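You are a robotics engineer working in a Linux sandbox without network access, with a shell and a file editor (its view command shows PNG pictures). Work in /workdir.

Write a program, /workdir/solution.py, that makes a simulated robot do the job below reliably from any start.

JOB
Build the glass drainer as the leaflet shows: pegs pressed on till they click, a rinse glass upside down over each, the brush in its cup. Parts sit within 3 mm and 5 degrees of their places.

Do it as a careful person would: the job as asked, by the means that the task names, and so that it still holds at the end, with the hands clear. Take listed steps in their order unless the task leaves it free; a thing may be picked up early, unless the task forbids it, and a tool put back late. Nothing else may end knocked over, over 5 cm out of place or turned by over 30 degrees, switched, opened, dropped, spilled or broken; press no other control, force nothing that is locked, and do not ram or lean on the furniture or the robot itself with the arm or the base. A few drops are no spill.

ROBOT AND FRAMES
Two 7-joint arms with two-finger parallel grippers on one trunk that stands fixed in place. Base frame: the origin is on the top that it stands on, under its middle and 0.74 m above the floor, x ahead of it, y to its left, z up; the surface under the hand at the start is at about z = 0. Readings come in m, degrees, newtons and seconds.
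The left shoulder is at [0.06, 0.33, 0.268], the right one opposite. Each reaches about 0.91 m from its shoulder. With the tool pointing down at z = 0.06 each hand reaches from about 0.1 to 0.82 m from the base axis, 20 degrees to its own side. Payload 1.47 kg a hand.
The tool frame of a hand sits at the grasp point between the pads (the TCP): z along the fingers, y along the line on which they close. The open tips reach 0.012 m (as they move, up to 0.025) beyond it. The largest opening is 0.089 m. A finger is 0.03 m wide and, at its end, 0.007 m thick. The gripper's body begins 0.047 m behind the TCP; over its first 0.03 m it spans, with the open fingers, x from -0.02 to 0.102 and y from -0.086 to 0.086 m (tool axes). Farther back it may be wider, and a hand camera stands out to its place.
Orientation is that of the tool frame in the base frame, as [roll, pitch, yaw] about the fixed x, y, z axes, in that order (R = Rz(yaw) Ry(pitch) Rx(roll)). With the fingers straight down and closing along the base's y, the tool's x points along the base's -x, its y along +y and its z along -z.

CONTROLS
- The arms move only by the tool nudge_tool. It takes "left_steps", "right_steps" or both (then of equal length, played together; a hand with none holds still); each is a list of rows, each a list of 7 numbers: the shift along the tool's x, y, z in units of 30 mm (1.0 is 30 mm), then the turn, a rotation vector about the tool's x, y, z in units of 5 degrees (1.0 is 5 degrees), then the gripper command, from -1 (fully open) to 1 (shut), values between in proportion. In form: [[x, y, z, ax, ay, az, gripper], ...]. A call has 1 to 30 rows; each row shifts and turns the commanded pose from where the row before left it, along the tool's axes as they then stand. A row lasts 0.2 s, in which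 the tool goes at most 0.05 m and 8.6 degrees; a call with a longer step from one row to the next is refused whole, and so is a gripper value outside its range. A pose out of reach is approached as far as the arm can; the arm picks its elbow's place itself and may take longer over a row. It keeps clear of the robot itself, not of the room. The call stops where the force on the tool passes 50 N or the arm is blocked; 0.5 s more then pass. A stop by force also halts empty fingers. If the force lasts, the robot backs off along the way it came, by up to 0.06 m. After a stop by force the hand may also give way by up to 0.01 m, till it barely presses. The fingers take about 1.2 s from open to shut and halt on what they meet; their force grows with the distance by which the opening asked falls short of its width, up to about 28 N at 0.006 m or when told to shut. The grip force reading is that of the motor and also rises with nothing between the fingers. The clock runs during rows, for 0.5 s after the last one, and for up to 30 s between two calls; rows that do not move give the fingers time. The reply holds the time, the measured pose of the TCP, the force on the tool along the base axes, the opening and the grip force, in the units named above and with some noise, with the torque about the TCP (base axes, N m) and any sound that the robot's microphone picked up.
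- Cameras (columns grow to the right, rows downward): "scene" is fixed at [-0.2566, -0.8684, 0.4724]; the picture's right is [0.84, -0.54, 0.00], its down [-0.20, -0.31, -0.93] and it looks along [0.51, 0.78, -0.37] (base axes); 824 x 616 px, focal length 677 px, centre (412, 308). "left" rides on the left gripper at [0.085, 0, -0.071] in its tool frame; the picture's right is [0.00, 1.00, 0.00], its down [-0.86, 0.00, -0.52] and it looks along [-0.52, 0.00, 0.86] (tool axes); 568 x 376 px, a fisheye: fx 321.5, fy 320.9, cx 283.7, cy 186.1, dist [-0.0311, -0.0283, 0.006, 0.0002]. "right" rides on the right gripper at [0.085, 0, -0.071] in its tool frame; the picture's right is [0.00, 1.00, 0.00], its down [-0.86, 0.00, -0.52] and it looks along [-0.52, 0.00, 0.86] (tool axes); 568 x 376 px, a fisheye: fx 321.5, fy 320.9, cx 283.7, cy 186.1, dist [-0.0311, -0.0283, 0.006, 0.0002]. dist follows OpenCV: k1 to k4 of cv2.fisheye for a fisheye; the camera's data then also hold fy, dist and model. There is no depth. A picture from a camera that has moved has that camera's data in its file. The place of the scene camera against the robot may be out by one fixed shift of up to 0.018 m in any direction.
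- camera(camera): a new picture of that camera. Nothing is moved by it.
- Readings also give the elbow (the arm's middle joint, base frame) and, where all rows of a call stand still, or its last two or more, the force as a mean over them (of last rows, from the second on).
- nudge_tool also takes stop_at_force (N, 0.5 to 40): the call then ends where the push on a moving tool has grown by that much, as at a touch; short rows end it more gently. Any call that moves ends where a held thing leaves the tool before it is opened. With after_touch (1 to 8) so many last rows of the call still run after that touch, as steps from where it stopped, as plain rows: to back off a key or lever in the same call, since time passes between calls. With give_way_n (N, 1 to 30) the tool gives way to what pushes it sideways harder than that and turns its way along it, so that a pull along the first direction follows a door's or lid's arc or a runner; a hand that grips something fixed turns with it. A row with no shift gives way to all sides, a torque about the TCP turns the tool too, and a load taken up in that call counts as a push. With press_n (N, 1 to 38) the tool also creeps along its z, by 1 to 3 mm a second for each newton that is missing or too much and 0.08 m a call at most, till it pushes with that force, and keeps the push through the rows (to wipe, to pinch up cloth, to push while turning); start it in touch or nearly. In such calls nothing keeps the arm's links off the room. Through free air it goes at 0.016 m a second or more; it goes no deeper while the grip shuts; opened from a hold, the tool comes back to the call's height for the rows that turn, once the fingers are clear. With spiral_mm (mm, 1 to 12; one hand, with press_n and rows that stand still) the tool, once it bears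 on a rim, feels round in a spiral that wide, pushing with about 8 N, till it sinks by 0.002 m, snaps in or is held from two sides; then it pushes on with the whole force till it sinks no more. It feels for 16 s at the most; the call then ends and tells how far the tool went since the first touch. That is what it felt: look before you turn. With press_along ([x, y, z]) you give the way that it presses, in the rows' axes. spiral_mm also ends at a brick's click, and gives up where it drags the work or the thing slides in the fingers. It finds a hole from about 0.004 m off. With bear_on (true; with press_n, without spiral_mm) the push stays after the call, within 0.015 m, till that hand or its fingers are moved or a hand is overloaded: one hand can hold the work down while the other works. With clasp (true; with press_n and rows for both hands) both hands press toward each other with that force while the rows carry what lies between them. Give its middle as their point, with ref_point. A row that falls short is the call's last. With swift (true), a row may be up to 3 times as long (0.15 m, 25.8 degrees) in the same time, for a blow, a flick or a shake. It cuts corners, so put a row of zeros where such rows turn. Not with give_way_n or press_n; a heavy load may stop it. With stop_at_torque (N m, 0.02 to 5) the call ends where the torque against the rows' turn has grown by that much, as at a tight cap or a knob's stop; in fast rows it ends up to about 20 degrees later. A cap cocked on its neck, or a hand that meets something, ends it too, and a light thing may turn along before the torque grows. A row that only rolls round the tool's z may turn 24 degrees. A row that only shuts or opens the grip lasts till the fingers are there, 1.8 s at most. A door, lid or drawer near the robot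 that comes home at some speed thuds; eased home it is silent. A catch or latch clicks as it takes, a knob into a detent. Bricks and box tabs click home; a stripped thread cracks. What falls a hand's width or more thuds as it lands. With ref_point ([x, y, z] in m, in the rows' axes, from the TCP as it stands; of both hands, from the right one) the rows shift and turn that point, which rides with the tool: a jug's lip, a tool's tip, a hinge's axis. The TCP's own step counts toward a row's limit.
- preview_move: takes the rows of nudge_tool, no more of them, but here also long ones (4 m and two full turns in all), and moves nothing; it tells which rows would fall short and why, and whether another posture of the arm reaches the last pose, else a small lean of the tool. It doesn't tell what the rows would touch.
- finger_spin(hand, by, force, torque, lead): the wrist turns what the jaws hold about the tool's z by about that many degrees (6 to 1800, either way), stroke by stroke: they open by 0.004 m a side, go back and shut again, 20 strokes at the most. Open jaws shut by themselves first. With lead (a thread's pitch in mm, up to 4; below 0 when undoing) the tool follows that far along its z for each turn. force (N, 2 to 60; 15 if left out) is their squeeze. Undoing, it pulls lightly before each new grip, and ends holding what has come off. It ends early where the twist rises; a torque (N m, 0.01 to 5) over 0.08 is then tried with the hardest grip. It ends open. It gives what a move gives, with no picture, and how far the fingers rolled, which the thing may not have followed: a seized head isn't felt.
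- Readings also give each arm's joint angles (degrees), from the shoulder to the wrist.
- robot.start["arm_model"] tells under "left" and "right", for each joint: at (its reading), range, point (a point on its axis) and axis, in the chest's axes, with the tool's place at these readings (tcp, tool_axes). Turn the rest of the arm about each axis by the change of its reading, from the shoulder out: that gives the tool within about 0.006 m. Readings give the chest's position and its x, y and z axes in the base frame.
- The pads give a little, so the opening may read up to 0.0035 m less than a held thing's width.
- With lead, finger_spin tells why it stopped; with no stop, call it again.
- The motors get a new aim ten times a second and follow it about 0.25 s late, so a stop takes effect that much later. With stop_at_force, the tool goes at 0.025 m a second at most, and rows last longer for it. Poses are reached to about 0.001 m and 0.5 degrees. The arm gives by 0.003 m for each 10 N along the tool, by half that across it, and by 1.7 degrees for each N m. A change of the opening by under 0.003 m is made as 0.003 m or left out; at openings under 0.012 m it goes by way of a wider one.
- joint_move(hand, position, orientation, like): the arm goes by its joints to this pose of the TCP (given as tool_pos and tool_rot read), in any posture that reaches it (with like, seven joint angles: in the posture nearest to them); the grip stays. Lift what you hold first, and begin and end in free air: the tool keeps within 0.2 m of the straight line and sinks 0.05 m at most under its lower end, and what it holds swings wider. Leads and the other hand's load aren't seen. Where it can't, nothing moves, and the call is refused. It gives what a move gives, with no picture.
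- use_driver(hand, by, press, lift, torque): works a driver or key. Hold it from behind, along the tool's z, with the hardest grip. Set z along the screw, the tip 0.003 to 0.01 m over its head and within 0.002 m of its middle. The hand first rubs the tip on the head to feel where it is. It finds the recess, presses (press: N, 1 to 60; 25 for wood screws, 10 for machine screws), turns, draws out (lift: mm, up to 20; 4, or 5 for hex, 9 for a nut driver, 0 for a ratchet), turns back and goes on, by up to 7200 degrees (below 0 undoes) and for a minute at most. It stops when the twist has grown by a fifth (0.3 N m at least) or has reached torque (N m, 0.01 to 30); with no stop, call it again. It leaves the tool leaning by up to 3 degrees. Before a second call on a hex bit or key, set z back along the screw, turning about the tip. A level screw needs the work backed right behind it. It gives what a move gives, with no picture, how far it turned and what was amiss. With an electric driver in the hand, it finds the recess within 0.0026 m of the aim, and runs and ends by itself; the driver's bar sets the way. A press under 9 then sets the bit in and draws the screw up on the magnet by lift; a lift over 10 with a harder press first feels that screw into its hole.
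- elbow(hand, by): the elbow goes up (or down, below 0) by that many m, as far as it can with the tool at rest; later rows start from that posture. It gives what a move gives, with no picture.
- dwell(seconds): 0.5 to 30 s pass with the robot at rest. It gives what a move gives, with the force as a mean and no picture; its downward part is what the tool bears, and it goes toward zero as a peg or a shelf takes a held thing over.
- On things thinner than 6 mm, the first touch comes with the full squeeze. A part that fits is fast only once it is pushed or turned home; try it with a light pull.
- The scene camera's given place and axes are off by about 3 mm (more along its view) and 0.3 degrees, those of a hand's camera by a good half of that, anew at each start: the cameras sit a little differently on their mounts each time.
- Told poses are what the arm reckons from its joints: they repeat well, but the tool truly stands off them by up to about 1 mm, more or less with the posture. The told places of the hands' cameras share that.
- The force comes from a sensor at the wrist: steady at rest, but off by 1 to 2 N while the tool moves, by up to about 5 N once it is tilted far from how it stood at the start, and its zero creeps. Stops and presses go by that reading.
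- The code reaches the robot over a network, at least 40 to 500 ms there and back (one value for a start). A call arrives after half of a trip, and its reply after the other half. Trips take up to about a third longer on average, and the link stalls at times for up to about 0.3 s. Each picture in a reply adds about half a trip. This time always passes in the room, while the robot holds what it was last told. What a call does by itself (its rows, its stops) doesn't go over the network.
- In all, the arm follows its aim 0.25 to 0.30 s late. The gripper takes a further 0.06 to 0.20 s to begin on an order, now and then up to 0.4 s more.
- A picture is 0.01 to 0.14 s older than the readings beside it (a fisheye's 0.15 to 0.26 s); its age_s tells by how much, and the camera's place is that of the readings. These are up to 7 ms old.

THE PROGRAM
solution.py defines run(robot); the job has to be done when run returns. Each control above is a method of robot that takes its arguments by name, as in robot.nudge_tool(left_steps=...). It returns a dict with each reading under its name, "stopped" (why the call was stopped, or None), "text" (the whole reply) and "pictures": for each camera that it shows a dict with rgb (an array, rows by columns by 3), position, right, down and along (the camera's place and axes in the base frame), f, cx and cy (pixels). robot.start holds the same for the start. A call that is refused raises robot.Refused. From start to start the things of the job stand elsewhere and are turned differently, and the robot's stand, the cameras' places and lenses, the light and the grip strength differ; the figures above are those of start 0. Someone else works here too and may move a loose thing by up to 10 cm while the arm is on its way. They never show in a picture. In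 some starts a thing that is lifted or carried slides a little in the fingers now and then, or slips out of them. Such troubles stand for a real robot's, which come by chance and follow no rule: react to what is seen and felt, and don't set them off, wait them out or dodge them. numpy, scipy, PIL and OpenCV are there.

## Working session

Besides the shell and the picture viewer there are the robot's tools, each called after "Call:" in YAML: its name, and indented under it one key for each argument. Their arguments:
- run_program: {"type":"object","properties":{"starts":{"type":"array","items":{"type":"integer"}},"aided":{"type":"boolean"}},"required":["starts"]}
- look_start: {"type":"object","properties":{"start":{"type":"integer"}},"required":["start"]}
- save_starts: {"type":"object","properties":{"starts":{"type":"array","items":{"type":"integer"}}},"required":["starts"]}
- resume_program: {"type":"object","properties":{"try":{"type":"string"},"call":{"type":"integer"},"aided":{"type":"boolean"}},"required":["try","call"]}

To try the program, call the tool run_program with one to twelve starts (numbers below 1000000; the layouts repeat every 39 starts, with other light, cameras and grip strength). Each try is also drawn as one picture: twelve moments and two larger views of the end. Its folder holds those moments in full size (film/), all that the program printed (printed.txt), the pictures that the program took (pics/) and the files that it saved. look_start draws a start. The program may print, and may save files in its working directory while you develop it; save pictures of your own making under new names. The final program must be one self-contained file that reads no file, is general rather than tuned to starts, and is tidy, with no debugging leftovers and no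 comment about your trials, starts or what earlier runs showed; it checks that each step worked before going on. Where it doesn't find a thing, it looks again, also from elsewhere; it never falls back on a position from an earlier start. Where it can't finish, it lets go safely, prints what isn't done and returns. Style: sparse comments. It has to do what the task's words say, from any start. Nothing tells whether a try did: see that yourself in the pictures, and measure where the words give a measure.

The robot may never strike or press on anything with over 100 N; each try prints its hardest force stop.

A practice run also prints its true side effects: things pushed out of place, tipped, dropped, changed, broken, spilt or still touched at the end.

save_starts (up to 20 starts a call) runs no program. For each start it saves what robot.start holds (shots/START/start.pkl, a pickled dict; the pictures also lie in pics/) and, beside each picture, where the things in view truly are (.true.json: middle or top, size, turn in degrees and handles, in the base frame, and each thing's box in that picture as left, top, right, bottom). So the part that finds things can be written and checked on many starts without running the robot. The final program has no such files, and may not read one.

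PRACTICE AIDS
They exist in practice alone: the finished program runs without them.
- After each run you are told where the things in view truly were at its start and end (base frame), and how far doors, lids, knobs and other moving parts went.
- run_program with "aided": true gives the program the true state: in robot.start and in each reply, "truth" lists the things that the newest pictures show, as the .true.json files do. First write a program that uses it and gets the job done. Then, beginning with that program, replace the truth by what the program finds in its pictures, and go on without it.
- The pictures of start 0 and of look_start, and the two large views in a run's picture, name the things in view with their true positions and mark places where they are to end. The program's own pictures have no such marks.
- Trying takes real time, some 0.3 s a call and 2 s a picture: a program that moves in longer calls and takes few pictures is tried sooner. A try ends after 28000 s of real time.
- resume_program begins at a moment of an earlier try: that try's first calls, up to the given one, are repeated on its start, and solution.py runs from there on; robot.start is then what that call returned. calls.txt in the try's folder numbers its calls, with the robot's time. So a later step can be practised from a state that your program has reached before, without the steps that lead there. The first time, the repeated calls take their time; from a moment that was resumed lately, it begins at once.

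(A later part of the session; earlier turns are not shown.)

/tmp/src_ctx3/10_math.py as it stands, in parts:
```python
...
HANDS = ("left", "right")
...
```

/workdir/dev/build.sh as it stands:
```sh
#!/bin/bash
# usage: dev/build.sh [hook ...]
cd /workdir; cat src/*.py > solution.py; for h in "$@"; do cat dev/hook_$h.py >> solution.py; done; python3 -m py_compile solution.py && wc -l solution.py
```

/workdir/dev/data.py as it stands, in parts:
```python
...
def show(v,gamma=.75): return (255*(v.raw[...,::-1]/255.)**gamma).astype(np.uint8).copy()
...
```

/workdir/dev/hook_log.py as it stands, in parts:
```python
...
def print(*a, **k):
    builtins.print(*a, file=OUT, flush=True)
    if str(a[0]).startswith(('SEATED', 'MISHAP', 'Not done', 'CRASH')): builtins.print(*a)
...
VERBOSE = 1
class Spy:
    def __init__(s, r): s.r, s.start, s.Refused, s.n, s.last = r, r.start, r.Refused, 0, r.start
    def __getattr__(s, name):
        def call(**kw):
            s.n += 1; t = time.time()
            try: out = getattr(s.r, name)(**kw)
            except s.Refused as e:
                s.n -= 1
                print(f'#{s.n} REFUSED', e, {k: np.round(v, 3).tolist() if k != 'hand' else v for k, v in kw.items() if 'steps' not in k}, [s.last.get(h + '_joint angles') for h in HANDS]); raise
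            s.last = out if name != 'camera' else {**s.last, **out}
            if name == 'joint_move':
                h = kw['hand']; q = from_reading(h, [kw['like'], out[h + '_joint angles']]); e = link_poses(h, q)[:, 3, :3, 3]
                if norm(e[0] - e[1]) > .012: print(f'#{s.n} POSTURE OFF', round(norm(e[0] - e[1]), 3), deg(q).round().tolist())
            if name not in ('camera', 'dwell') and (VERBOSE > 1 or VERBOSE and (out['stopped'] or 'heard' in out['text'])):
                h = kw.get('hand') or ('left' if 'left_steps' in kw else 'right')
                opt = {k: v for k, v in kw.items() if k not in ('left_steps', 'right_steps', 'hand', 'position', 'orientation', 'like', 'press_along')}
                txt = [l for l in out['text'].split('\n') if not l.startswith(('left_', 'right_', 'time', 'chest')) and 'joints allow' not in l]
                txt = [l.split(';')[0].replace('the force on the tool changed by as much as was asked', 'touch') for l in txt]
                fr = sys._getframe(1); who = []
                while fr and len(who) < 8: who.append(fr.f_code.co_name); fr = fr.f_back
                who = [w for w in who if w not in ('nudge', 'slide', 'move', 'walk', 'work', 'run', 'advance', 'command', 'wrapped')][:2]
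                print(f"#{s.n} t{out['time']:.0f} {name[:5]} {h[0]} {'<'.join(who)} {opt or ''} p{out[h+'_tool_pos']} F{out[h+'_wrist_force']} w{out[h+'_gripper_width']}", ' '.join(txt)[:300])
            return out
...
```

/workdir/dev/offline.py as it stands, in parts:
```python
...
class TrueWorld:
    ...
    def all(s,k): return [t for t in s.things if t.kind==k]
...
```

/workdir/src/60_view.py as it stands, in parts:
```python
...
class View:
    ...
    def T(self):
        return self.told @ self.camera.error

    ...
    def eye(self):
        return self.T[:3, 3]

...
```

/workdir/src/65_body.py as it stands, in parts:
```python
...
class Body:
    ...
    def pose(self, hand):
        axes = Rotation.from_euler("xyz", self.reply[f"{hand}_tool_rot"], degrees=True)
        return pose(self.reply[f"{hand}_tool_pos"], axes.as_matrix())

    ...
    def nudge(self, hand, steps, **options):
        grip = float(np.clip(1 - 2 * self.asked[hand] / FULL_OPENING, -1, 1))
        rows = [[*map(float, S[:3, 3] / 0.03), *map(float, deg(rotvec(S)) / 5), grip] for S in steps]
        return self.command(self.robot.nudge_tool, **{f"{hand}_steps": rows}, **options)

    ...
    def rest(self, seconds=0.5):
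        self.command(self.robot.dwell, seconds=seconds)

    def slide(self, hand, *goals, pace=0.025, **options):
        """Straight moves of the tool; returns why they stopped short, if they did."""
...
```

Call:
run_program:
  starts: [0,2,20,29]
  aided: true

```text
start 0: the program ran to its end; ended at 848 s after 483 calls; force stops 0; side effects: none; picture: runs/015_start0/film.png
truly, at the start (base frame, m): drip pan middle [0.108, 0.174, 0.009], turned 4.0 degrees; rinse glass middle [0.414, -0.245, 0.036], turned 41.0 degrees; rinse glass middle [0.346, -0.406, 0.036], turned 0.0 degrees; rinse glass middle [0.2, -0.418, 0.036], turned 141.0 degrees; glass brush middle [0.306, -0.473, 0.06], turned -98.0 degrees; drying peg middle [0.144, -0.118, 0.014], turned 128.0 degrees; drying peg middle [0.383, -0.137, 0.014], turned 91.0 degrees; drying peg middle [0.145, 0.052, 0.014], turned 164.0 degrees; glass drainer leaflet middle [0.593, -0.293, 0.133], turned -89.0 degrees; drainer base middle [0.26, -0.2, 0.024], turned -90.0 degrees
truly, at the end (base frame, m): drip pan middle [0.255, -0.179, 0.031], turned -88.0 degrees; rinse glass middle [0.258, -0.251, 0.062], turned 163.0 degrees; rinse glass middle [0.256, -0.18, 0.062], turned -140.0 degrees; rinse glass middle [0.253, -0.11, 0.062], turned 104.0 degrees; glass brush middle [0.26, -0.314, 0.082], turned -47.0 degrees; drying peg middle [0.255, -0.18, 0.054], turned -167.0 degrees; drying peg middle [0.258, -0.25, 0.054], turned 139.0 degrees; drying peg middle [0.253, -0.11, 0.054], turned -163.0 degrees; drainer base middle [0.256, -0.202, 0.024], turned -88.0 degrees; glass drainer leaflet middle [0.593, -0.293, 0.133], turned -89.0 degrees
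SEATED 8 calls 481 pictures 77 wall 1643 cpu 154

start 2: the program ran to its end; ended at 1192 s after 696 calls; force stops 0; side effects: none; picture: runs/015_start2/film.png
truly, at the start (base frame, m): drip pan middle [0.592, 0.537, 0.009], turned -123.0 degrees; rinse glass middle [0.18, 0.33, 0.036], turned 147.0 degrees; rinse glass middle [0.309, 0.052, 0.036], turned -145.0 degrees; rinse glass middle [0.159, 0.085, 0.036], turned -67.0 degrees; glass brush middle [0.35, -0.081, 0.06], turned -130.0 degrees; drying peg middle [0.719, 0.416, 0.014], turned 138.0 degrees; drying peg middle [0.357, 0.506, 0.014], turned 36.0 degrees; drying peg middle [0.344, 0.398, 0.014], turned 7.0 degrees; glass drainer leaflet middle [0.669, 0.086, 0.133], turned -134.0 degrees; drainer base middle [0.396, 0.241, 0.024], turned -135.0 degrees
truly, at the end (base frame, m): drip pan middle [0.411, 0.256, 0.031], turned -135.0 degrees; rinse glass middle [0.461, 0.307, 0.062], turned -36.0 degrees; rinse glass middle [0.362, 0.206, 0.062], turned 136.0 degrees; rinse glass middle [0.413, 0.256, 0.062], turned 97.0 degrees; glass brush middle [0.316, 0.162, 0.082], turned 158.0 degrees; drying peg middle [0.461, 0.306, 0.054], turned 52.0 degrees; drying peg middle [0.411, 0.256, 0.054], turned -78.0 degrees; drying peg middle [0.362, 0.207, 0.054], turned 51.0 degrees; drainer base middle [0.396, 0.241, 0.024], turned -135.0 degrees; glass drainer leaflet middle [0.669, 0.086, 0.133], turned -134.0 degrees
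MISHAP the peg slipped from the left hand
MISHAP the peg is not where it was
MISHAP the right hand stopped short (None)
MISHAP the right hand stopped short (None)
MISHAP the right hand stopped short (None)
MISHAP the right hand stopped short (None)
MISHAP the right hand stopped short (None)
MISHAP the brush did not go home
MISHAP the brush cannot be taken as planned
MISHAP the brush did not go home
MISHAP the brush did not go home
MISHAP the brush did not go home
SEATED 8 calls 696 pictures 121 wall 2329 cpu 195

start 20: the program ran to its end; ended at 778 s after 443 calls; force stops 0; side effects: none; picture: runs/015_start20/film.png
truly, at the start (base frame, m): drip pan middle [0.468, 0.532, 0.009], turned 23.0 degrees; rinse glass middle [0.516, 0.066, 0.036], turned -138.0 degrees; rinse glass middle [0.236, 0.23, 0.036], turned -130.0 degrees; rinse glass middle [0.217, -0.049, 0.036], turned -48.0 degrees; glass brush middle [0.045, 0.193, 0.06], turned -40.0 degrees; drying peg middle [0.689, 0.362, 0.014], turned -67.0 degrees; drying peg middle [0.319, 0.292, 0.014], turned -7.0 degrees; drying peg middle [0.583, 0.268, 0.014], turned -28.0 degrees; drainer base middle [0.396, 0.17, 0.024], turned -135.0 degrees; glass drainer leaflet middle [0.562, -0.117, 0.133], turned -132.0 degrees
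truly, at the end (base frame, m): drip pan middle [0.411, 0.185, 0.031], turned 45.0 degrees; rinse glass middle [0.361, 0.135, 0.062], turned -68.0 degrees; rinse glass middle [0.461, 0.234, 0.062], turned -151.0 degrees; rinse glass middle [0.412, 0.185, 0.062], turned 31.0 degrees; glass brush middle [0.317, 0.091, 0.082], turned -51.0 degrees; drying peg middle [0.411, 0.185, 0.054], turned 46.0 degrees; drying peg middle [0.461, 0.235, 0.054], turned 60.0 degrees; drying peg middle [0.362, 0.136, 0.054], turned 72.0 degrees; drainer base middle [0.396, 0.17, 0.024], turned -135.0 degrees; glass drainer leaflet middle [0.562, -0.117, 0.133], turned -132.0 degrees
SEATED 8 calls 443 pictures 70 wall 1499 cpu 109

start 29: the program ran to its end; ended at 1502 s after 807 calls; force stops 0; side effects: none; picture: runs/015_start29/film.png
truly, at the start (base frame, m): drip pan middle [0.055, -0.143, 0.009], turned -155.0 degrees; rinse glass middle [0.759, -0.306, 0.036], turned 100.0 degrees; rinse glass middle [0.387, -0.461, 0.036], turned -93.0 degrees; rinse glass middle [0.471, -0.537, 0.036], turned 140.0 degrees; glass brush middle [0.539, -0.396, 0.06], turned -61.0 degrees; drying peg middle [0.444, -0.113, 0.014], turned 36.0 degrees; drying peg middle [0.293, -0.337, 0.014], turned -80.0 degrees; drying peg middle [0.282, -0.009, 0.014], turned 63.0 degrees; glass drainer leaflet middle [0.588, -0.005, 0.133], turned -54.0 degrees; drainer base middle [0.396, -0.241, 0.024], turned -45.0 degrees
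truly, at the end (base frame, m): drip pan middle [0.379, -0.222, 0.031], turned -43.0 degrees; rinse glass middle [0.429, -0.271, 0.062], turned 160.0 degrees; rinse glass middle [0.326, -0.173, 0.062], turned -57.0 degrees; rinse glass middle [0.378, -0.222, 0.062], turned -41.0 degrees; glass brush middle [0.475, -0.314, 0.082], turned -121.0 degrees; drying peg middle [0.327, -0.174, 0.054], turned -25.0 degrees; drying peg middle [0.378, -0.222, 0.054], turned 1.0 degrees; drying peg middle [0.428, -0.271, 0.054], turned -81.0 degrees; drainer base middle [0.394, -0.238, 0.024], turned -43.0 degrees; glass drainer leaflet middle [0.588, -0.005, 0.133], turned -54.0 degrees
MISHAP the pan did not go home
MISHAP the peg is not where it was
MISHAP the peg slipped from the left hand
MISHAP the peg slipped from the left hand
MISHAP the right arm did not get where it was sent
MISHAP the right arm did not get where it was sent
MISHAP the right arm did not get where it was sent
MISHAP the right arm did not get where it was sent
MISHAP the brush did not go home
MISHAP the brush slipped from the right hand
MISHAP the brush did not go home
MISHAP the brush slipped from the right hand
SEATED 8 calls 807 pictures 121 wall 2674 cpu 227
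```

```bash
cd /workdir; cut -c1-200 runs/015_start2/dev.txt | grep -v REFUSED | sed 's/stopped in row//; s/{.stop_at_force.: \([0-9]\)}/f\1/'
```

```text
#30 POSTURE OFF 0.013 [[130.0, -40.0, 0.0, 40.0, 0.0, 80.0, 12.0], [126.0, -40.0, 3.0, 40.0, 2.0, 80.0, 10.0]]
surveyed 16 pa[0.592,0.537] ba[0.396,0.241] pe[0.357,0.507] pe[0.344,0.398] le[0.671,0.084] pe[0.719,0.416] gl[0.16,0.085] br[0.35,-0.08] gl[0.18,0.33] gl[0.31,0.053] missing [] ['err[-0.1, 0.1, -15.0
== #69 t113 advance ('pan', 0)
  way left pan [0.592 0.537 0.009] tilt 0  cost 0.1
  #74 confirm pan ev 0.81 moved 0.2 0.0deg err[0.3, -0.3, -0.5] 0.3deg
  #77 confirm pan ev 0.80 moved 0.4 0.0deg err[0.6, -0.5, -0.5] 0.4deg
  #88 hold pan moved [-0.9, -0.1, 1.2] 0.2deg err[0.8, -0.2, -0.7] -0.2deg was err[0.0, -0.8, 0.5] -0.1deg
  #88 base moved [-0.0, 0.0, 0.0] 0.0deg match -1 err[-0.1, 0.1, -15.0] -0.0deg
#91 t149 nudge l lower<seat f3 p[0.4108, 0.2558, 0.0386] F[0.4, 0.2, 0.5] w0.084  8 (left hand): touch
  lowered -0.6
  #100 inspect moved [-0.0, 0.5, 0.0] 0.1deg match 0.94 err[-0.1, 0.6, -15.0] 0.1deg err[-0.9, 0.6, -0.5] 0.1deg
== #100 t159 advance ('peg', 2)
  way left peg [0.344 0.398 0.014] tilt 35 stop [ 0.2  -0.06] cost 2.1
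  #105 confirm peg ev 0.91 moved 0.7 0.2deg err[0.5, 0.0, 0.3] tilt 102/102
  #108 confirm peg ev 0.71 moved 0.3 0.1deg err[0.8, 0.1, 0.3] tilt 102/102
  #120 hold peg moved [0.0, 0.0, 0.0] 0.0deg err[-0.3, -0.9, 1.2] tilt 0/1 was err[-0.3, -0.9, 1.2] tilt 0/1
#123 t203 nudge l lower<set_down f3 p[0.2101, -0.0783, 0.0507] F[1.3, 0.2, 0.3] w0.0168  5 (left hand): touch
  lowered 1.1
== #127 t206 advance ('peg', 2)
  way left peg [ 0.199 -0.059  0.028] tilt 0  cost 0.9
  #134 confirm peg ev 0.97 moved 1.2 1.5deg err[0.7, 0.5, 0.0] tilt 0/0
  #137 confirm peg ev 0.98 moved 0.2 0.2deg err[0.5, 0.6, 0.0] tilt 0/0
  #146 hold peg moved [0.4, -0.0, -0.7] 0.3deg err[0.2, 0.2, -0.1] tilt 0/0 was err[0.0, -0.1, -0.8] tilt 0/0
  #146 base moved [-0.3, -0.7, 0.0] 0.1deg match 0.87 err[-0.5, -0.1, -15.0] 0.0deg
#148 t240 nudge l lower<seat f4 p[0.3621, 0.207, 0.09] F[1.1, -0.2, 0.4] w0.0168  6 (left hand): touch
  lowered 14.2
#149 t244 nudge l press<seat {'press_n': 30, 'spiral_mm': 4} p[0.3619, 0.2068, 0.0765] F[0.5, -0.2, 1.0] w0.0168 the left tool went since the first touch: [-0.0001, -0.0006, -0.0118] heard: snap stopp
  #157 inspect moved [0.0, -0.1, 0.0] 0.0deg match 0.93 err[-0.4, -0.2, -15.0] 0.0deg err[-0.5, -0.2, -0.5] tilt 0/0
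== #157 t253 advance ('peg', 1)
  way left peg [0.358 0.506 0.014] tilt 35 stop [ 0.2  -0.06] cost 2.1
  #163 confirm peg ev 0.93 moved 1.8 0.5deg err[1.1, 1.6, 0.3] tilt 102/102
  #166 confirm peg ev 0.77 moved 0.4 0.2deg err[1.4, 1.9, 0.3] tilt 102/102
  #176 hold peg moved [0.0, 0.0, 0.0] 0.0deg err[1.0, -0.5, 2.3] tilt 0/0 was err[1.0, -0.5, 2.3] tilt 0/0
#179 t293 nudge l lower<set_down f3 p[0.2105, -0.078, 0.0524] F[1.5, 0.6, 0.0] w0.0168  5 (left hand): touch
  lowered 2.8
== #183 t296 advance ('peg', 1)
  way left peg [ 0.2   -0.059  0.028] tilt 0  cost 0.9
  #189 confirm peg ev 0.99 moved 0.8 0.8deg err[0.1, 0.5, -0.0] tilt 0/0
  #192 confirm peg ev 0.99 moved 0.2 1.6deg err[0.1, 0.7, -0.0] tilt 0/0
  #200 hold peg moved [0.1, -0.1, -0.7] 0.4deg err[-0.4, -0.3, 0.4] tilt 0/0 was err[-0.4, -0.1, -0.3] tilt 0/0
  #200 base moved [0.0, 0.6, 0.0] 0.0deg match 0.84 err[-0.4, 0.4, -15.0] 0.0deg
#202 t325 nudge l lower<seat f4 p[0.4118, 0.2565, 0.0915] F[0.5, 0.2, 0.0] w0.0168  6 (left hand): touch
  lowered 15.7
#203 t329 nudge l press<seat {'press_n': 30, 'spiral_mm': 4} p[0.4116, 0.2562, 0.077] F[0.9, -0.1, 1.1] w0.0168 the left tool went since the first touch: [-0.0004, -0.0001, -0.0118] heard: snap stoppe
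  #211 inspect moved [0.0, 0.1, 0.0] 0.0deg match 0.93 err[-0.4, 0.4, -15.0] 0.1deg err[-1.2, 0.4, -0.5] tilt 0/0
== #211 t338 advance ('peg', 0)
  way left peg [0.719 0.416 0.014] tilt 25 stop [ 0.2  -0.06] cost 2.7
  #217 confirm peg ev 0.99 moved 0.9 0.6deg err[-0.9, 0.8, 0.3] tilt 102/102
  #220 confirm peg ev 0.99 moved 0.2 0.0deg err[-1.1, 1.0, 0.3] tilt 102/102
#223 t360 nudge l take  p[0.689, 0.4439, 0.103] F[0.2, 0.6, 0.3] w0.0  4 (left hand): the held thing left the tool
MISHAP the peg slipped from the left hand
== #229 t367 advance ('peg', 0)
  way left peg [0.687 0.434 0.014] tilt 25 stop [ 0.2  -0.06] cost 2.7
  #233 confirm peg ev 0.99 moved 0.6 0.2deg err[-0.1, 0.1, 0.3] tilt 102/103
  #236 confirm peg ev 0.99 moved 0.3 0.0deg err[-0.3, 0.3, 0.3] tilt 102/103
  #247 hold peg moved [0.0, 0.0, 0.0] 0.0deg err[0.0, -0.2, 0.2] tilt 10/10 was err[0.0, -0.2, 0.2] tilt 10/10
#250 t406 nudge l lower<set_down f3 p[0.2066, -0.0701, 0.053] F[1.2, 0.3, 0.4] w0.0168  7 (left hand): touch
  lowered 0.1
== #254 t410 advance ('peg', 0)
  way left peg [ 0.203 -0.062  0.028] tilt 0  cost 1.0
  #263 confirm peg ev 0.97 moved 1.0 1.2deg err[0.4, 1.2, -0.0] tilt 0/0
  #266 confirm peg ev -1.00 moved 0.0 0.0deg err[18.4, -53.8, -0.0] tilt 0/0
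MISHAP the peg is not where it was
== #267 t431 advance ('peg', 0)
  way left peg [ 0.184 -0.006  0.028] tilt 0  cost 1.0
  #271 confirm peg ev 0.98 moved 0.4 0.1deg err[0.4, 0.6, 0.0] tilt 0/0
  #274 confirm peg ev 0.98 moved 0.2 0.6deg err[0.3, 0.5, 0.0] tilt 0/0
  #282 hold peg moved [0.5, -0.0, -0.5] 0.2deg err[-0.2, 0.7, 0.4] tilt 0/0 was err[-0.5, 0.3, -0.1] tilt 0/0
  #282 base moved [0.4, -0.6, 0.0] 0.0deg match 0.85 err[0.0, -0.2, -15.0] 0.1deg
#284 t456 nudge l lower<seat f4 p[0.461, 0.3058, 0.0896] F[0.4, 0.0, 0.6] w0.0168  6 (left hand): touch
  lowered 13.6
#285 t460 nudge l press<seat {'press_n': 30, 'spiral_mm': 4} p[0.4609, 0.3058, 0.0765] F[0.6, 0.5, 0.9] w0.0168 the left tool went since the first touch: [0.0, -0.0001, -0.0115] heard: snap stopped in
  #293 inspect moved [-0.3, 0.2, 0.0] 0.0deg match 0.91 err[-0.3, 0.0, -15.0] 0.1deg err[-0.4, -0.1, -0.5] tilt 0/0
== #293 t469 advance ('glass', 2)
  way right glass [0.309 0.052 0.036] tilt 0 second cost 0.0
  #298 confirm glass ev 0.99 moved 1.0 0.9deg err[-0.6, 0.5, 0.0] tilt 0/0
  #301 confirm glass ev 0.99 moved 0.4 0.6deg err[-0.9, 0.2, 0.0] tilt 0/0
  #315 hold glass moved [0.8, 0.1, -0.5] 0.1deg err[-0.8, 2.3, 0.4] tilt 78/77 was err[-1.0, 3.1, 0.2] tilt 78/77
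  #329 hold glass moved [2.4, -0.2, 2.2] 0.2deg err[0.5, 0.5, 0.7] tilt 180/176 was err[-1.0, -1.4, 2.9] tilt 180/176
  #329 base moved [-0.0, 0.3, 0.0] 0.0deg match 0.91 err[-0.3, 0.3, -15.0] 0.1deg
#332 t553 nudge l lower<seat f3 p[0.361, 0.2043, 0.0965] F[0.8, -0.1, -0.3] w0.05  4 (left hand): touch
  lowered 2.2
  #340 inspect moved [0.1, -0.1, 0.0] 0.0deg match 0.92 err[-0.2, 0.2, -15.0] 0.1deg err[-1.0, -0.5, -0.5] tilt 180/180
== #340 t562 advance ('glass', 1)
  way right glass [0.159 0.085 0.036] tilt 0 second cost 0.0
  #347 confirm glass ev 0.98 moved 1.1 1.8deg err[-0.8, -0.2, 0.0] tilt 0/0
  #350 confirm glass ev 0.97 moved 0.3 0.8deg err[-0.9, -0.5, 0.0] tilt 0/0
  #363 hold glass moved [0.2, -0.1, 2.0] 1.5deg err[-0.2, 3.4, 0.6] tilt 82/82 was err[-2.0, 2.4, 0.8] tilt 83/82
  #376 hold glass moved [0.8, -0.0, 3.2] 0.3deg err[-0.4, 0.0, 0.6] tilt 180/179 was err[0.1, 0.6, 3.9] tilt 180/179
  #376 base moved [0.5, 0.8, 0.0] 0.1deg match 0.93 err[0.2, 1.0, -15.0] 0.2deg
#379 t634 nudge l lower<seat f3 p[0.4134, 0.2564, 0.0974] F[0.8, 0.0, 0.0] w0.0488  5 (left hand): touch
  lowered 2.1
  #387 inspect moved [-0.6, -0.6, 0.0] 0.1deg match 0.91 err[-0.4, 0.4, -15.0] 0.1deg err[0.3, -1.1, -0.5] tilt 180/180
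== #387 t644 advance ('glass', 0)
  way right glass [0.18  0.33  0.036] tilt 15 second cost 1.7
  #395 confirm glass ev 0.98 moved 1.9 2.4deg err[-1.0, -0.9, 0.0] tilt 0/0
  #398 confirm glass ev 0.98 moved 0.3 1.0deg err[-0.8, -0.8, 0.0] tilt 0/0
MISHAP the right hand stopped short (None)
== #404 t678 advance ('glass', 0)
  way right glass [0.179 0.329 0.036] tilt 15 second cost 1.7
  #408 confirm glass ev 0.98 moved 0.2 0.4deg err[-0.8, -0.8, 0.0] tilt 0/0
  #411 confirm glass ev 0.99 moved 0.2 1.2deg err[-0.9, -0.7, 0.0] tilt 0/0
MISHAP the right hand stopped short (None)
== #417 t700 advance ('glass', 0)
  way right glass [0.18  0.329 0.036] tilt 15 second cost 1.6
  #421 confirm glass ev 0.98 moved 0.6 0.1deg err[-1.1, -0.7, 0.0] tilt 0/0
  #424 confirm glass ev 0.99 moved 0.5 0.2deg err[-0.6, -1.0, 0.0] tilt 0/0
MISHAP the right hand stopped short (None)
== #430 t721 advance ('glass', 0)
  way right glass [0.179 0.329 0.036] tilt 15 second cost 1.6
  #434 confirm glass ev 0.99 moved 0.2 1.3deg err[-0.8, -0.9, 0.0] tilt 0/0
  #437 confirm glass ev 0.99 moved 0.1 2.1deg err[-0.7, -0.8, 0.0] tilt 0/0
MISHAP the right hand stopped short (None)
== #443 t744 advance ('glass', 0)
  way right glass [0.179 0.329 0.036] tilt 15 second cost 1.7
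  #447 confirm glass ev 0.98 moved 0.2 1.6deg err[-0.6, -0.8, 0.0] tilt 0/0
  #450 confirm glass ev 0.99 moved 0.2 1.1deg err[-0.6, -1.0, 0.0] tilt 0/0
MISHAP the right hand stopped short (None)
== #456 t762 advance ('glass', 0)
  way right glass [0.179 0.329 0.036] tilt 30 second cost 2.0
  #461 confirm glass ev 0.62 moved 1.4 0.0deg err[-0.6, 0.5, 0.0] tilt 0/0
  #464 confirm glass ev 0.60 moved 0.2 2.5deg err[-0.4, 0.5, 0.0] tilt 0/0
  #478 hold glass moved [0.5, -0.2, -0.7] 0.2deg err[-0.3, -0.3, -0.6] tilt 81/81 was err[0.4, -0.8, -0.8] tilt 81/81
  #490 hold glass moved [-0.4, -0.1, -0.3] 1.0deg err[0.3, 0.3, 0.1] tilt 179/180 was err[0.7, 0.5, -0.2] tilt 180/180
  #490 base moved [0.3, -0.3, 0.0] 0.2deg match 0.91 err[-0.0, 0.0, -15.0] 0.3deg
#493 t828 nudge l lower<seat f3 p[0.4621, 0.3068, 0.0931] F[0.1, -0.4, 0.0] w0.0504  6 (left hand): touch
  lowered 1.3
  #501 inspect moved [-0.3, 0.2, 0.0] 0.2deg match 0.87 err[-0.4, 0.2, -15.0] 0.1deg err[0.3, 0.8, -0.5] tilt 180/180
== #501 t838 advance ('brush', 0)
  way right brush [ 0.349 -0.082  0.06 ] tilt 0  cost 0.0
  #506 confirm brush ev 0.92 moved 2.4 3.8deg err[-0.5, 1.3, 0.0] tilt 0/0
  #509 confirm brush ev 0.93 moved 0.6 0.3deg err[-0.6, 0.8, 0.0] tilt 0/0
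  #518 hold brush moved [-2.4, -0.2, -0.1] 2.4deg err[-2.6, -1.0, 0.6] tilt 2/1 was err[-0.8, 0.6, 0.5] tilt 0/1
  #518 base moved [0.4, -0.3, 0.0] 0.1deg match 0.9 err[0.0, -0.1, -15.0] -0.1deg
#520 t867 nudge r lower<seat f4 p[0.3169, 0.1624, 0.1603] F[0.2, 0.1, 1.0] w0.0312  5 (right hand): touch
  lowered 25.8
MISHAP the brush did not go home
  #528 hold brush moved [0.1, -0.2, -1.2] 2.2deg err[-0.6, 0.8, -0.3] tilt 2/1 was err[-0.7, 0.7, -1.5] tilt 0/1
#531 t899 nudge r lower<set_down f3 p[0.2613, -0.0812, 0.1111] F[-0.1, 0.5, 0.7] w0.0308  7 (right hand): touch
  lowered -0.2
  #541 inspect moved [-0.4, 0.4, 0.0] 0.3deg match 0.89 err[-0.4, 0.3, -15.0] 0.2deg
== #541 t910 advance ('brush', 0)
  way right brush [ 0.259 -0.08   0.06 ] tilt 0  cost 0.0
  #547 confirm brush ev 0.90 moved 1.7 3.7deg err[-0.5, -0.5, -0.0] tilt 0/0
  #550 confirm brush ev 0.92 moved 0.5 11.7deg err[-0.1, -0.7, -0.0] tilt 0/0
MISHAP the brush cannot be taken as planned
== #551 t926 advance ('brush', 0)
  way left brush [ 0.259 -0.082  0.06 ] tilt 0  cost 0.0
  #558 confirm brush ev 0.91 moved 2.3 10.3deg err[0.4, 1.5, -0.0] tilt 0/0
  #561 confirm brush ev 0.93 moved 0.6 3.2deg err[-0.2, 1.4, -0.0] tilt 0/0
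  #569 hold brush moved [-1.7, -0.1, 0.3] 2.4deg err[-2.6, -1.7, -0.2] tilt 2/0 was err[-1.4, -0.6, 0.1] tilt 0/0
  #569 base moved [-0.1, -0.3, 0.0] 0.2deg match 0.88 err[-0.4, -0.0, -15.0] -0.0deg
#571 t956 nudge l lower<seat f4 p[0.3166, 0.1612, 0.16] F[0.0, -0.3, 0.3] w0.0312  5 (left hand): touch
  lowered 25.1
MISHAP the brush did not go home
  #578 hold brush moved [0.3, 0.0, -1.4] 0.7deg err[-2.5, -1.0, -0.7] tilt 1/3 was err[-2.8, -1.1, -2.1] tilt 0/3
#581 t988 nudge l lower<set_down f3 p[0.2598, -0.0806, 0.111] F[0.3, -0.3, 0.4] w0.0308  8 (left hand): touch
  lowered -0.5
  #591 inspect moved [-0.0, 0.3, 0.0] 0.2deg match 0.89 err[-0.5, 0.3, -15.0] 0.1deg
== #591 t1001 advance ('brush', 0)
  way right brush [ 0.265 -0.077  0.06 ] tilt 0  cost 0.0
  #595 confirm brush ev 0.91 moved 1.4 2.1deg err[-0.3, -0.8, 0.0] tilt 0/0
  #598 confirm brush ev 0.90 moved 0.2 5.5deg err[-0.5, -1.0, 0.0] tilt 0/0
  #607 hold brush moved [-2.9, 0.1, 0.3] 2.0deg err[-2.7, -1.7, -1.2] tilt 2/1 was err[-0.7, 0.4, -0.9] tilt 0/1
  #607 base moved [0.7, -0.2, 0.0] 0.1deg match 0.88 err[0.2, 0.1, -15.0] -0.0deg
#609 t1028 nudge r lower<seat f4 p[0.3172, 0.162, 0.1599] F[-0.2, 0.3, 1.0] w0.0316  5 (right hand): touch
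  lowered 25.0
MISHAP the brush did not go home
  #617 hold brush moved [1.1, -0.2, -1.3] 2.7deg err[-1.6, -0.0, -1.4] tilt 3/2 was err[-2.7, -0.2, -2.7] tilt 0/2
#620 t1062 nudge r lower<set_down f3 p[0.2632, -0.0796, 0.1107] F[0.0, 0.3, 0.6] w0.0308  9 (right hand): touch
  lowered -0.8
  #630 inspect moved [-0.6, 0.1, 0.0] 0.1deg match 0.89 err[-0.4, 0.2, -15.0] 0.1deg
== #630 t1074 advance ('brush', 0)
  way right brush [ 0.26  -0.079  0.06 ] tilt 0  cost 0.0
  #634 confirm brush ev 0.91 moved 0.8 2.8deg err[0.4, 1.5, 0.0] tilt 0/0
  #637 confirm brush ev 0.91 moved 0.8 5.5deg err[-0.3, 1.2, 0.0] tilt 0/0
  #646 hold brush moved [-2.4, -0.1, 0.2] 2.4deg err[-2.3, -2.2, -0.1] tilt 2/0 was err[-0.5, -0.6, 0.0] tilt 0/0
  #646 base moved [0.7, -0.2, -0.0] 0.2deg match 0.9 err[0.4, -0.0, -15.0] -0.1deg
#648 t1101 nudge r lower<seat f4 p[0.3167, 0.1617, 0.1601] F[-0.1, 0.4, 0.8] w0.0316  5 (right hand): touch
  lowered 25.3
MISHAP the brush did not go home
  #656 hold brush moved [0.7, -0.1, -0.5] 1.3deg err[-1.6, 1.1, -1.8] tilt 1/2 was err[-2.3, 1.1, -2.3] tilt 0/2
#659 t1132 nudge r lower<set_down f3 p[0.2611, -0.0797, 0.1107] F[-0.2, 0.7, 0.4] w0.0312  8 (right hand): touch
  lowered -1.6
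  #669 inspect moved [-0.8, 0.2, 0.0] 0.2deg match 0.89 err[-0.4, 0.2, -15.0] 0.2deg
== #669 t1144 advance ('brush', 0)
  way right brush [ 0.262 -0.08   0.06 ] tilt 0  cost 0.0
  #673 confirm brush ev 0.92 moved 0.6 3.5deg err[0.5, 1.4, 0.0] tilt 0/0
  #676 confirm brush ev 0.90 moved 0.6 2.3deg err[0.1, 1.8, 0.0] tilt 0/0
  #685 hold brush moved [-1.4, -0.1, -0.1] 2.4deg err[-2.4, -1.4, -0.0] tilt 2/1 was err[-1.3, -0.5, -0.2] tilt 0/1
  #685 base moved [0.3, -0.2, 0.0] 0.2deg match 0.88 err[-0.1, -0.0, -15.0] -0.0deg
#687 t1170 nudge r lower<seat f4 p[0.3166, 0.1608, 0.1602] F[-0.2, 0.3, 0.7] w0.0316  5 (right hand): touch
  lowered 25.8
#688 t1182 nudge r press<seat {'press_n': 8, 'spiral_mm': 4} p[0.3137, 0.1574, 0.1339] F[-0.3, 0.2, 1.0] w0.0316 the right tool went since the first touch: [-0.0025, -0.0037, -0.0259]  3
  #696 inspect moved [0.3, -0.2, 0.0] 0.3deg match 0.86 err[0.2, -0.2, -15.0] -0.3deg err[0.3, -0.1, -0.0] tilt 0/0
SEATED 8 calls 696 pictures 121 wall 2329 cpu 195
```

```bash
cd /workdir; cat > dev/show.sh <<'E'
#!/bin/bash
# usage: show.sh run [context]
cut -c1-330 runs/$1/dev.txt | grep -v 'POSTURE OFF' | sed 's/stopped in row//; s/{.stop_at_force.: \([0-9]\)}/f\1/; s/the \(left\|right\) tool went since the first touch/went/; s/REFUSED it found no way there; nothing moved/REFUSED/' | grep -v '  lowered' | grep -B${2:-4} -A${3:-0} -E 'MISHAP|CRASH|searched'
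E
chmod +x dev/show.sh; dev/show.sh 015_start29 5 2; grep -c REFUSED runs/015_*/dev.txt; sed -n '399,404p' runs/015_start2/calls.txt | cut -c1-300
```

```text
  #81 confirm pan ev 0.76 moved 0.4 0.1deg err[0.5, 0.9, -0.5] 0.2deg
  #84 confirm pan ev 0.75 moved 0.1 0.0deg err[0.5, 0.9, -0.5] 0.2deg
  #93 hold pan moved [-0.6, -0.4, 6.2] 0.3deg err[0.4, 0.6, -1.0] -0.1deg was err[0.5, -0.1, 5.2] -0.2deg
  #93 base moved [0.0, -0.0, 0.0] 0.0deg match -1 err[-0.3, -0.2, -15.0] 0.0deg
#95 t162 nudge l lower<seat f4 p[0.3809, -0.2261, 0.0641] F[-0.1, 0.1, -0.8] w0.084  5 (left hand): touch
MISHAP the pan did not go home
  #104 hold pan moved [-0.9, 0.1, -2.9] 0.4deg err[0.4, 0.5, -1.0] 0.2deg was err[-0.0, -0.3, -3.8] 0.3deg
#107 t199 nudge l lower<set_down f3 p[0.3395, 0.239, 0.0193] F[-0.1, 0.3, -0.1] w0.084  7 (left hand): touch
--
#180 t329 nudge r lower<set_down f3 p[0.2788, 0.025, 0.0532] F[-1.0, 5.7, 1.7] w0.0167  7 (right hand): touch
== #184 t333 advance ('peg', 2)
  way left peg [0.279 0.023 0.028] tilt 0  cost 0.9
  #197 confirm peg ev 0.99 moved 0.6 0.5deg err[-0.1, -0.2, -0.0] tilt 0/0
  #200 confirm peg ev -1.00 moved 0.0 0.0deg err[70.9, -19.2, -0.0] tilt 0/0
MISHAP the peg is not where it was
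== #201 t362 advance ('peg', 2)
  way left peg [0.207 0.042 0.028] tilt 0  cost 0.9
  #205 confirm peg ev 0.99 moved 1.2 0.7deg err[0.3, 0.7, -0.0] tilt 0/0
  #208 confirm peg ev 0.99 moved 0.2 1.0deg err[0.5, 0.7, -0.0] tilt 0/0
#214 t385 joint l swing_to<<genexpr>  p[0.2655, -0.0496, 0.2733] F[0.2, 0.4, -0.2] w0.0 heard: thud stopped (left hand): the held thing left the tool
MISHAP the peg slipped from the left hand
== #218 t389 advance ('peg', 2)
  way left peg [ 0.262 -0.041  0.028] tilt 0  cost 0.9
--
== #338 t615 advance ('peg', 0)
  way left peg [ 0.2   -0.04   0.014] tilt 25 stop [0.28 0.02] cost 2.3
  #345 confirm peg ev 0.99 moved 1.9 0.0deg err[0.7, -1.0, 0.3] tilt 102/102
  #348 confirm peg ev 0.99 moved 0.7 0.1deg err[0.6, -1.7, 0.3] tilt 102/102
#351 t643 nudge l take  p[0.1897, -0.08, 0.1031] F[0.7, -0.6, 0.0] w0.0  4 (left hand): the held thing left the tool
MISHAP the peg slipped from the left hand
== #360 t656 advance ('peg', 0)
  way left peg [ 0.207 -0.017  0.028] tilt 0  cost 0.9
--
  #445 inspect moved [-0.1, 0.4, 0.0] 0.1deg match 0.9 err[-1.0, 0.5, -15.0] -0.4deg err[-1.1, 0.4, -0.5] tilt 180/180
== #445 t811 advance ('glass', 1)
  way right glass [ 0.471 -0.537  0.036] tilt 0 second cost 0.0
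  #453 confirm glass ev 0.99 moved 0.5 2.1deg err[-0.3, 0.3, 0.0] tilt 0/0
  #456 confirm glass ev 0.97 moved 0.3 2.4deg err[-0.3, 0.0, 0.0] tilt 0/0
MISHAP the right arm did not get where it was sent
  #467 hold glass moved [0.4, 0.3, 0.0] 0.2deg err[-0.1, -0.5, -0.0] tilt 0/1 was err[-0.7, -0.6, -0.0] tilt 0/1
#470 t862 nudge r lower<set_down f3 p[0.2798, 0.0197, 0.0699] F[-0.6, -0.2, 0.1] w0.0553  7 (right hand): touch
== #474 t867 advance ('glass', 1)
  way right glass [0.281 0.02  0.036] tilt 0 second cost 0.0
  #478 confirm glass ev 0.97 moved 1.0 0.2deg err[-1.0, 0.6, 0.0] tilt 0/0
  #481 confirm glass ev 0.98 moved 0.1 0.7deg err[-0.9, 0.6, 0.0] tilt 0/0
MISHAP the right arm did not get where it was sent
  #494 hold glass moved [0.0, 0.2, -0.3] 0.5deg err[-0.1, -0.4, 0.4] tilt 0/0 was err[-0.3, -0.2, 0.1] tilt 0/0
#497 t917 nudge r lower<set_down f3 p[0.28, 0.0204, 0.0701] F[-0.5, 0.0, 0.1] w0.056  7 (right hand): touch
== #501 t921 advance ('glass', 1)
  way right glass [0.28  0.02  0.036] tilt 0 second cost 0.0
  #506 confirm glass ev 0.97 moved 0.9 0.5deg err[-0.3, 0.8, 0.0] tilt 0/0
  #509 confirm glass ev 0.98 moved 0.3 0.6deg err[-0.4, 1.1, 0.0] tilt 0/0
MISHAP the right arm did not get where it was sent
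  #523 hold glass moved [0.7, 0.1, 0.0] 0.1deg err[0.1, -0.3, -0.1] tilt 0/0 was err[-0.0, -1.0, -0.1] tilt 0/0
#526 t977 nudge r lower<set_down f3 p[0.2798, 0.0189, 0.0695] F[-0.8, 0.1, -0.1] w0.0564  7 (right hand): touch
== #530 t981 advance ('glass', 1)
  way right glass [0.28  0.02  0.036] tilt 0 second cost 0.0
  #535 confirm glass ev 0.98 moved 0.5 0.4deg err[1.1, 0.6, 0.0] tilt 0/0
  #538 confirm glass ev 0.97 moved 0.2 1.8deg err[1.2, 0.8, 0.0] tilt 0/0
MISHAP the right arm did not get where it was sent
  #548 hold glass moved [-0.4, 0.3, 0.2] 0.5deg err[1.0, 0.5, -0.1] tilt 0/0 was err[0.6, 0.3, 0.1] tilt 0/0
#551 t1030 nudge r lower<set_down f3 p[0.2801, 0.0205, 0.0704] F[-1.4, -0.1, 0.0] w0.0557  5 (right hand): touch
--
  #660 confirm brush ev 0.86 moved 1.7 1.2deg err[-0.6, -0.1, -0.0] tilt 0/0
  #663 confirm brush ev 0.89 moved 0.4 0.5deg err[-0.5, -0.5, -0.0] tilt 0/0
  #673 hold brush moved [-1.8, 0.2, 0.4] 1.6deg err[2.3, -2.0, -0.8] tilt 1/1 was err[0.8, -0.9, -0.4] tilt 0/1
  #673 base moved [0.5, -0.3, 0.0] 0.1deg match 0.83 err[-0.4, 0.8, -15.0] -0.7deg
#675 t1258 nudge r lower<seat f4 p[0.4751, -0.3151, 0.16] F[-1.5, -0.2, 0.8] w0.0312  5 (right hand): touch
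MISHAP the brush did not go home
  #684 hold brush moved [2.3, -0.1, 0.6] 2.9deg err[0.7, -1.9, -0.5] tilt 3/4 was err[0.8, -4.2, -0.0] tilt 0/4
#687 t1294 nudge r lower<set_down f3 p[0.2802, 0.0209, 0.1137] F[-1.8, 0.4, 0.0] w0.0308  7 (right hand): touch
--
== #697 t1307 advance ('brush', 0)
  way right brush [0.281 0.023 0.06 ] tilt 0  cost 1.2
  #702 confirm brush ev 0.92 moved 0.8 1.0deg err[0.6, 0.3, -0.0] tilt 0/0
  #705 confirm brush ev 0.93 moved 0.4 0.8deg err[0.9, 0.3, -0.0] tilt 0/0
#708 t1327 nudge r take  p[0.2807, 0.0231, 0.1881] F[-1.8, 0.4, -0.5] w0.0  4 (right hand): the held thing left the tool
MISHAP the brush slipped from the right hand
== #716 t1338 advance ('brush', 0)
  way right brush [0.284 0.026 0.06 ] tilt 0  cost 0.0
  #723 confirm brush ev 0.91 moved 0.5 2.2deg err[0.4, 0.5, 0.0] tilt 0/0
  #726 confirm brush ev 0.93 moved 0.7 5.0deg err[1.1, 0.5, 0.0] tilt 0/0
  #735 hold brush moved [-2.5, 0.2, 0.3] 2.8deg err[3.2, -2.8, 0.3] tilt 3/0 was err[1.2, -1.3, 0.6] tilt 0/0
  #735 base moved [0.1, 0.5, 0.0] 0.1deg match 0.86 err[0.0, 0.3, -15.0] -0.5deg
#737 t1375 nudge r lower<seat f4 p[0.4755, -0.3159, 0.1602] F[-1.3, -0.6, 0.6] w0.0319  5 (right hand): touch
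MISHAP the brush did not go home
  #745 hold brush moved [1.5, -0.1, -0.6] 1.0deg err[1.6, -2.3, -0.5] tilt 1/3 was err[2.4, -3.5, -1.1] tilt 0/3
#748 t1408 nudge r lower<set_down f3 p[0.2803, 0.0193, 0.1127] F[-1.6, 0.0, 0.1] w0.0308  7 (right hand): touch
--
== #758 t1422 advance ('brush', 0)
  way right brush [0.278 0.024 0.06 ] tilt 0  cost 0.6
  #763 confirm brush ev 0.93 moved 0.9 2.0deg err[0.2, 0.3, 0.0] tilt 0/0
  #766 confirm brush ev 0.91 moved 0.9 9.1deg err[-0.3, 1.0, 0.0] tilt 0/0
#769 t1442 nudge r take  p[0.2764, 0.0249, 0.1878] F[-1.9, 0.1, -0.4] w0.0  4 (right hand): the held thing left the tool
MISHAP the brush slipped from the right hand
== #777 t1454 advance ('brush', 0)
  way right brush [0.269 0.025 0.06 ] tilt 0  cost 0.0
runs/015_start0/dev.txt:2
runs/015_start2/dev.txt:0
runs/015_start20/dev.txt:0
runs/015_start29/dev.txt:0
399 669.6 s nudge_tool
400 670.7 s dwell
401 671.9 s nudge_tool
402 677.4 s joint_move
403 678.5 s dwell
404 678.5 s camera
```

```bash
cd /workdir; grep -v 'POSTURE' runs/015_start29/dev.txt | cut -c1-260 | sed -n '1,24p'; echo; grep -v 'POSTURE' runs/015_start0/dev.txt | cut -c1-260 | sed -n '1,12p'; grep POSTURE runs/015_*/dev.txt | cut -c1-200 | awk '$4>0.03'; sed -n '93,100p' runs/015_start29/calls.txt; ls runs/015_start29/pics | tr '\n' ' ' | cut -c1-900
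```

```text
surveyed 15 le[0.588,-0.003] ba[0.396,-0.241] br[0.539,-0.396] pe[0.443,-0.113] gl[0.387,-0.461] gl[0.76,-0.305] gl[0.471,-0.537] pe[0.281,-0.01] pe[0.293,-0.337] pa[0.055,-0.142] missing [] ['err[-0.3, -0.2, -15.0] 0.0deg']
== #69 t114 advance ('pan', 0)
  way left pan [ 0.055 -0.142  0.009] tilt 0  cost 0.9
  #81 confirm pan ev 0.76 moved 0.4 0.1deg err[0.5, 0.9, -0.5] 0.2deg
  #84 confirm pan ev 0.75 moved 0.1 0.0deg err[0.5, 0.9, -0.5] 0.2deg
  #93 hold pan moved [-0.6, -0.4, 6.2] 0.3deg err[0.4, 0.6, -1.0] -0.1deg was err[0.5, -0.1, 5.2] -0.2deg
  #93 base moved [0.0, -0.0, 0.0] 0.0deg match -1 err[-0.3, -0.2, -15.0] 0.0deg
#95 t162 nudge l lower<seat {'stop_at_force': 4} p[0.3809, -0.2261, 0.0641] F[-0.1, 0.1, -0.8] w0.084 stopped in row 5 (left hand): touch
  lowered 19.9
MISHAP the pan did not go home
  #104 hold pan moved [-0.9, 0.1, -2.9] 0.4deg err[0.4, 0.5, -1.0] 0.2deg was err[-0.0, -0.3, -3.8] 0.3deg
#107 t199 nudge l lower<set_down {'stop_at_force': 3} p[0.3395, 0.239, 0.0193] F[-0.1, 0.3, -0.1] w0.084 stopped in row 7 (left hand): touch
  lowered -0.1
  #120 inspect moved [-3.6, 1.9, 0.0] 1.6deg match 0.92 err[-0.4, 1.0, -15.0] -0.4deg
== #120 t218 advance ('pan', 0)
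  way right pan [0.341 0.24  0.008] tilt 0  cost 0.0
  #137 confirm pan ev 0.75 moved 0.8 0.0deg err[0.8, 0.8, -0.5] -0.3deg
  #140 confirm pan ev 0.74 moved 1.7 0.0deg err[0.1, -0.7, -0.5] -0.3deg
  #150 hold pan moved [-1.0, 0.2, 8.0] 0.4deg err[-1.0, 0.2, -0.3] -0.4deg was err[-0.1, -0.4, 7.7] -0.4deg
  #150 base moved [0.0, 0.0, 0.0] 0.0deg match -1 err[-0.4, 1.0, -15.0] -0.4deg
#153 t273 nudge r lower<seat {'stop_at_force': 3} p[0.3791, -0.2225, 0.0486] F[-0.6, -0.2, -1.2] w0.084 stopped in row 4 (right hand): touch
  lowered 2.5
  #161 inspect moved [-0.1, -0.3, 0.0] 0.2deg match 0.91 err[-0.4, 0.6, -15.0] -0.6deg err[-0.5, -0.6, -0.5] -0.6deg
== #161 t283 advance ('peg', 2)

surveyed 14 gl[0.414,-0.246] pe[0.383,-0.138] le[0.595,-0.294] ba[0.26,-0.201] gl[0.346,-0.407] br[0.306,-0.474] gl[0.2,-0.419] pe[0.144,-0.119] pa[0.11,0.173] pe[0.145,0.051] missing [] ['err[0.8, 0.1, -15.0] 0.1deg']
== #50 t81 advance ('pan', 0)
  way right pan [0.11  0.173 0.009] tilt 0  cost 0.7
  #56 confirm pan ev 0.77 moved 2.5 0.1deg err[-0.7, -0.4, -0.5] -0.4deg
  #59 confirm pan ev 0.75 moved 0.1 0.0deg err[-0.8, -0.4, -0.5] -0.4deg
  #67 hold pan moved [0.5, 0.7, 1.3] 0.6deg err[0.2, 0.7, -0.3] -0.2deg was err[0.9, 1.2, 1.0] 0.1deg
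  #67 base moved [0.0, 0.0, 0.0] 0.0deg match -1 err[0.8, 0.1, -15.0] 0.1deg
#69 t113 nudge r lower<seat {'stop_at_force': 4} p[0.261, -0.1784, 0.0599] F[-0.1, 0.3, -0.9] w0.0838 stopped in row 5 (right hand): touch
  lowered 20.6
  #79 inspect moved [0.3, -3.8, 0.0] 1.9deg match 0.86 err[-0.9, 0.3, -15.0] -0.0deg err[0.1, 0.5, -0.5] -0.0deg
== #79 t145 advance ('peg', 2)
  way right peg [ 0.383 -0.137  0.014] tilt 15 stop [0.4  0.02] cost 2.9
93 158.6 s camera
94 159.8 s nudge_tool
95 162.3 s nudge_tool
96 181.1 s nudge_tool
97 182.5 s nudge_tool
98 184.0 s joint_move
99 185.7 s joint_move
100 187.4 s joint_move
000_left.json 000_left.png 000_right.json 000_right.png 000_scene.json 000_scene.png 003_left.json 003_left.png 007_right.json 007_right.png 016_left.json 016_left.png 021_left.json 021_left.png 030_right.json 030_right.png 040_right.json 040_right.png 045_right.json 045_right.png 052_left.json 052_left.png 056_right.json 056_right.png 064_right.json 064_right.png 072_right.json 072_right.png 079_left.json 079_left.png 087_right.json 087_right.png 102_left.json 102_left.png 105_left.json 105_left.png 116_left.json 116_left.png 129_left.json 129_left.png 137_left.json 137_left.png 142_left.json 142_left.png 147_left.json 147_left.png 166_right.json 166_right.png 169_right.json 169_right.png 180_right.json 180_right.png 189_right.json 189_right.png 193_right.json 193_right.png 200_right.json 200_right.png 203_right.json 203_right.png 211_right.json 211_right.png 219_right.json 219_right.pn
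```

```bash
cd /workdir; cat > dev/hook_x.py <<'E'
def MAIN(job):
    global VERBOSE; VERBOSE = 2
    b = job.body; h = 'left'; b.asked[h] = 0.0
    H = b.pose(h); print(H.round(4))
    def at(z, dx=0, dy=0): T = H.copy(); T[2, 3] = z; return T @ pose([dx, dy, 0])
    def truth():
        b.rest(); b.robot.camera(camera=h); print('   ', [(o['name'][-4:], o['centre'], o['yaw'], o['tilt']) for o in b.robot.last['truth'] if 'pan' in o['name'] or 'base' in o['name']])
    truth()
    b.slide(h, at(0.073))
    b.slide(h, at(0.055), pace=0.0007, stop_at_force=1.5)
    truth()
    b.nudge(h, [np.eye(4)] * 15, press_n=6)
    truth()
    b.nudge(h, [np.eye(4)] * 15, press_n=12)
    truth()
    b.slide(h, at(0.08))
    for dx, dy in ((0, 0), (.001, 0), (-.001, 0), (0, .001), (0, -.001), (.002, 0), (-.002, 0), (0, .002), (0, -.002)):
        print(dx, dy)
        b.slide(h, at(0.073, dx, dy))
        b.slide(h, at(0.058, dx, dy), pace=0.0007, stop_at_force=1.5)
        b.slide(h, at(0.073, dx, dy))
    truth()
E
dev/build.sh log x
```

```text
1967 solution.py
```

Call:
resume_program:
  try: "015_start29"
  call: 94
  aided: true

```text
start 29: the program crashed; ended at 160 s after 0 calls; force stops 0; side effects: dr pan is still touched; picture: runs/016_start29/film.png
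truly, at the start (base frame, m): drip pan middle [0.055, -0.143, 0.009], turned -155.0 degrees; rinse glass middle [0.759, -0.306, 0.036], turned 100.0 degrees; rinse glass middle [0.387, -0.461, 0.036], turned -93.0 degrees; rinse glass middle [0.471, -0.537, 0.036], turned 140.0 degrees; glass brush middle [0.539, -0.396, 0.06], turned -61.0 degrees; drying peg middle [0.444, -0.113, 0.014], turned 36.0 degrees; drying peg middle [0.293, -0.337, 0.014], turned -80.0 degrees; drying peg middle [0.282, -0.009, 0.014], turned 63.0 degrees; glass drainer leaflet middle [0.588, -0.005, 0.133], turned -54.0 degrees; drainer base middle [0.396, -0.241, 0.024], turned -45.0 degrees
truly, at the end (base frame, m): drip pan middle [0.38, -0.226, 0.085], turned 135.0 degrees; rinse glass middle [0.759, -0.306, 0.036], turned 100.0 degrees; rinse glass middle [0.387, -0.461, 0.036], turned -93.0 degrees; rinse glass middle [0.471, -0.537, 0.036], turned 140.0 degrees; glass brush middle [0.539, -0.396, 0.06], turned -61.0 degrees; drying peg middle [0.444, -0.113, 0.014], turned 36.0 degrees; drying peg middle [0.293, -0.337, 0.014], turned -80.0 degrees; drying peg middle [0.282, -0.009, 0.014], turned 63.0 degrees; drainer base middle [0.396, -0.241, 0.024], turned -45.0 degrees; glass drainer leaflet middle [0.588, -0.005, 0.133], turned -54.0 degrees
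Traceback (most recent call last):
  File "solution.py", line 1940, in run
    job = Job(Spy(robot)); t = time.time()
  File "solution.py", line 1643, in __init__
    self.body = Body(robot)
                ~~~~^^^^^^^
  File "solution.py", line 1074, in __init__
    self.cameras = {hand: Camera(robot.start["pictures"][hand]) for hand in HANDS}
                                 ~~~~~~~~~~~~~~~~~~~~~~~^^^^^^
KeyError: 'left'
```

```bash
cd /workdir; python3 - <<'E'
f='dev/hook_log.py'; s=open(f).read()
s=s.replace("    def __init__(s, r): s.r, s.start, s.Refused, s.n, s.last = r, r.start, r.Refused, 0, r.start\n","""    def __init__(s, r):
        s.r, s.start, s.Refused, s.n, s.last = r, r.start, r.Refused, 0, r.start
        if not all(h in r.start.get('pictures', {}) for h in HANDS): s.start = {**r.start, 'pictures': {h: r.camera(camera=h)['pictures'][h] for h in HANDS}}
""")
s=s.replace("(out['stopped'] or 'heard' in out['text'])","(out['stopped'] or 'heard' in out['text'] or 'press_n' in kw or 'short' in out['text'])")
open(f,'w').write(s)
E
dev/build.sh log x
```

```text
1969 solution.py
```

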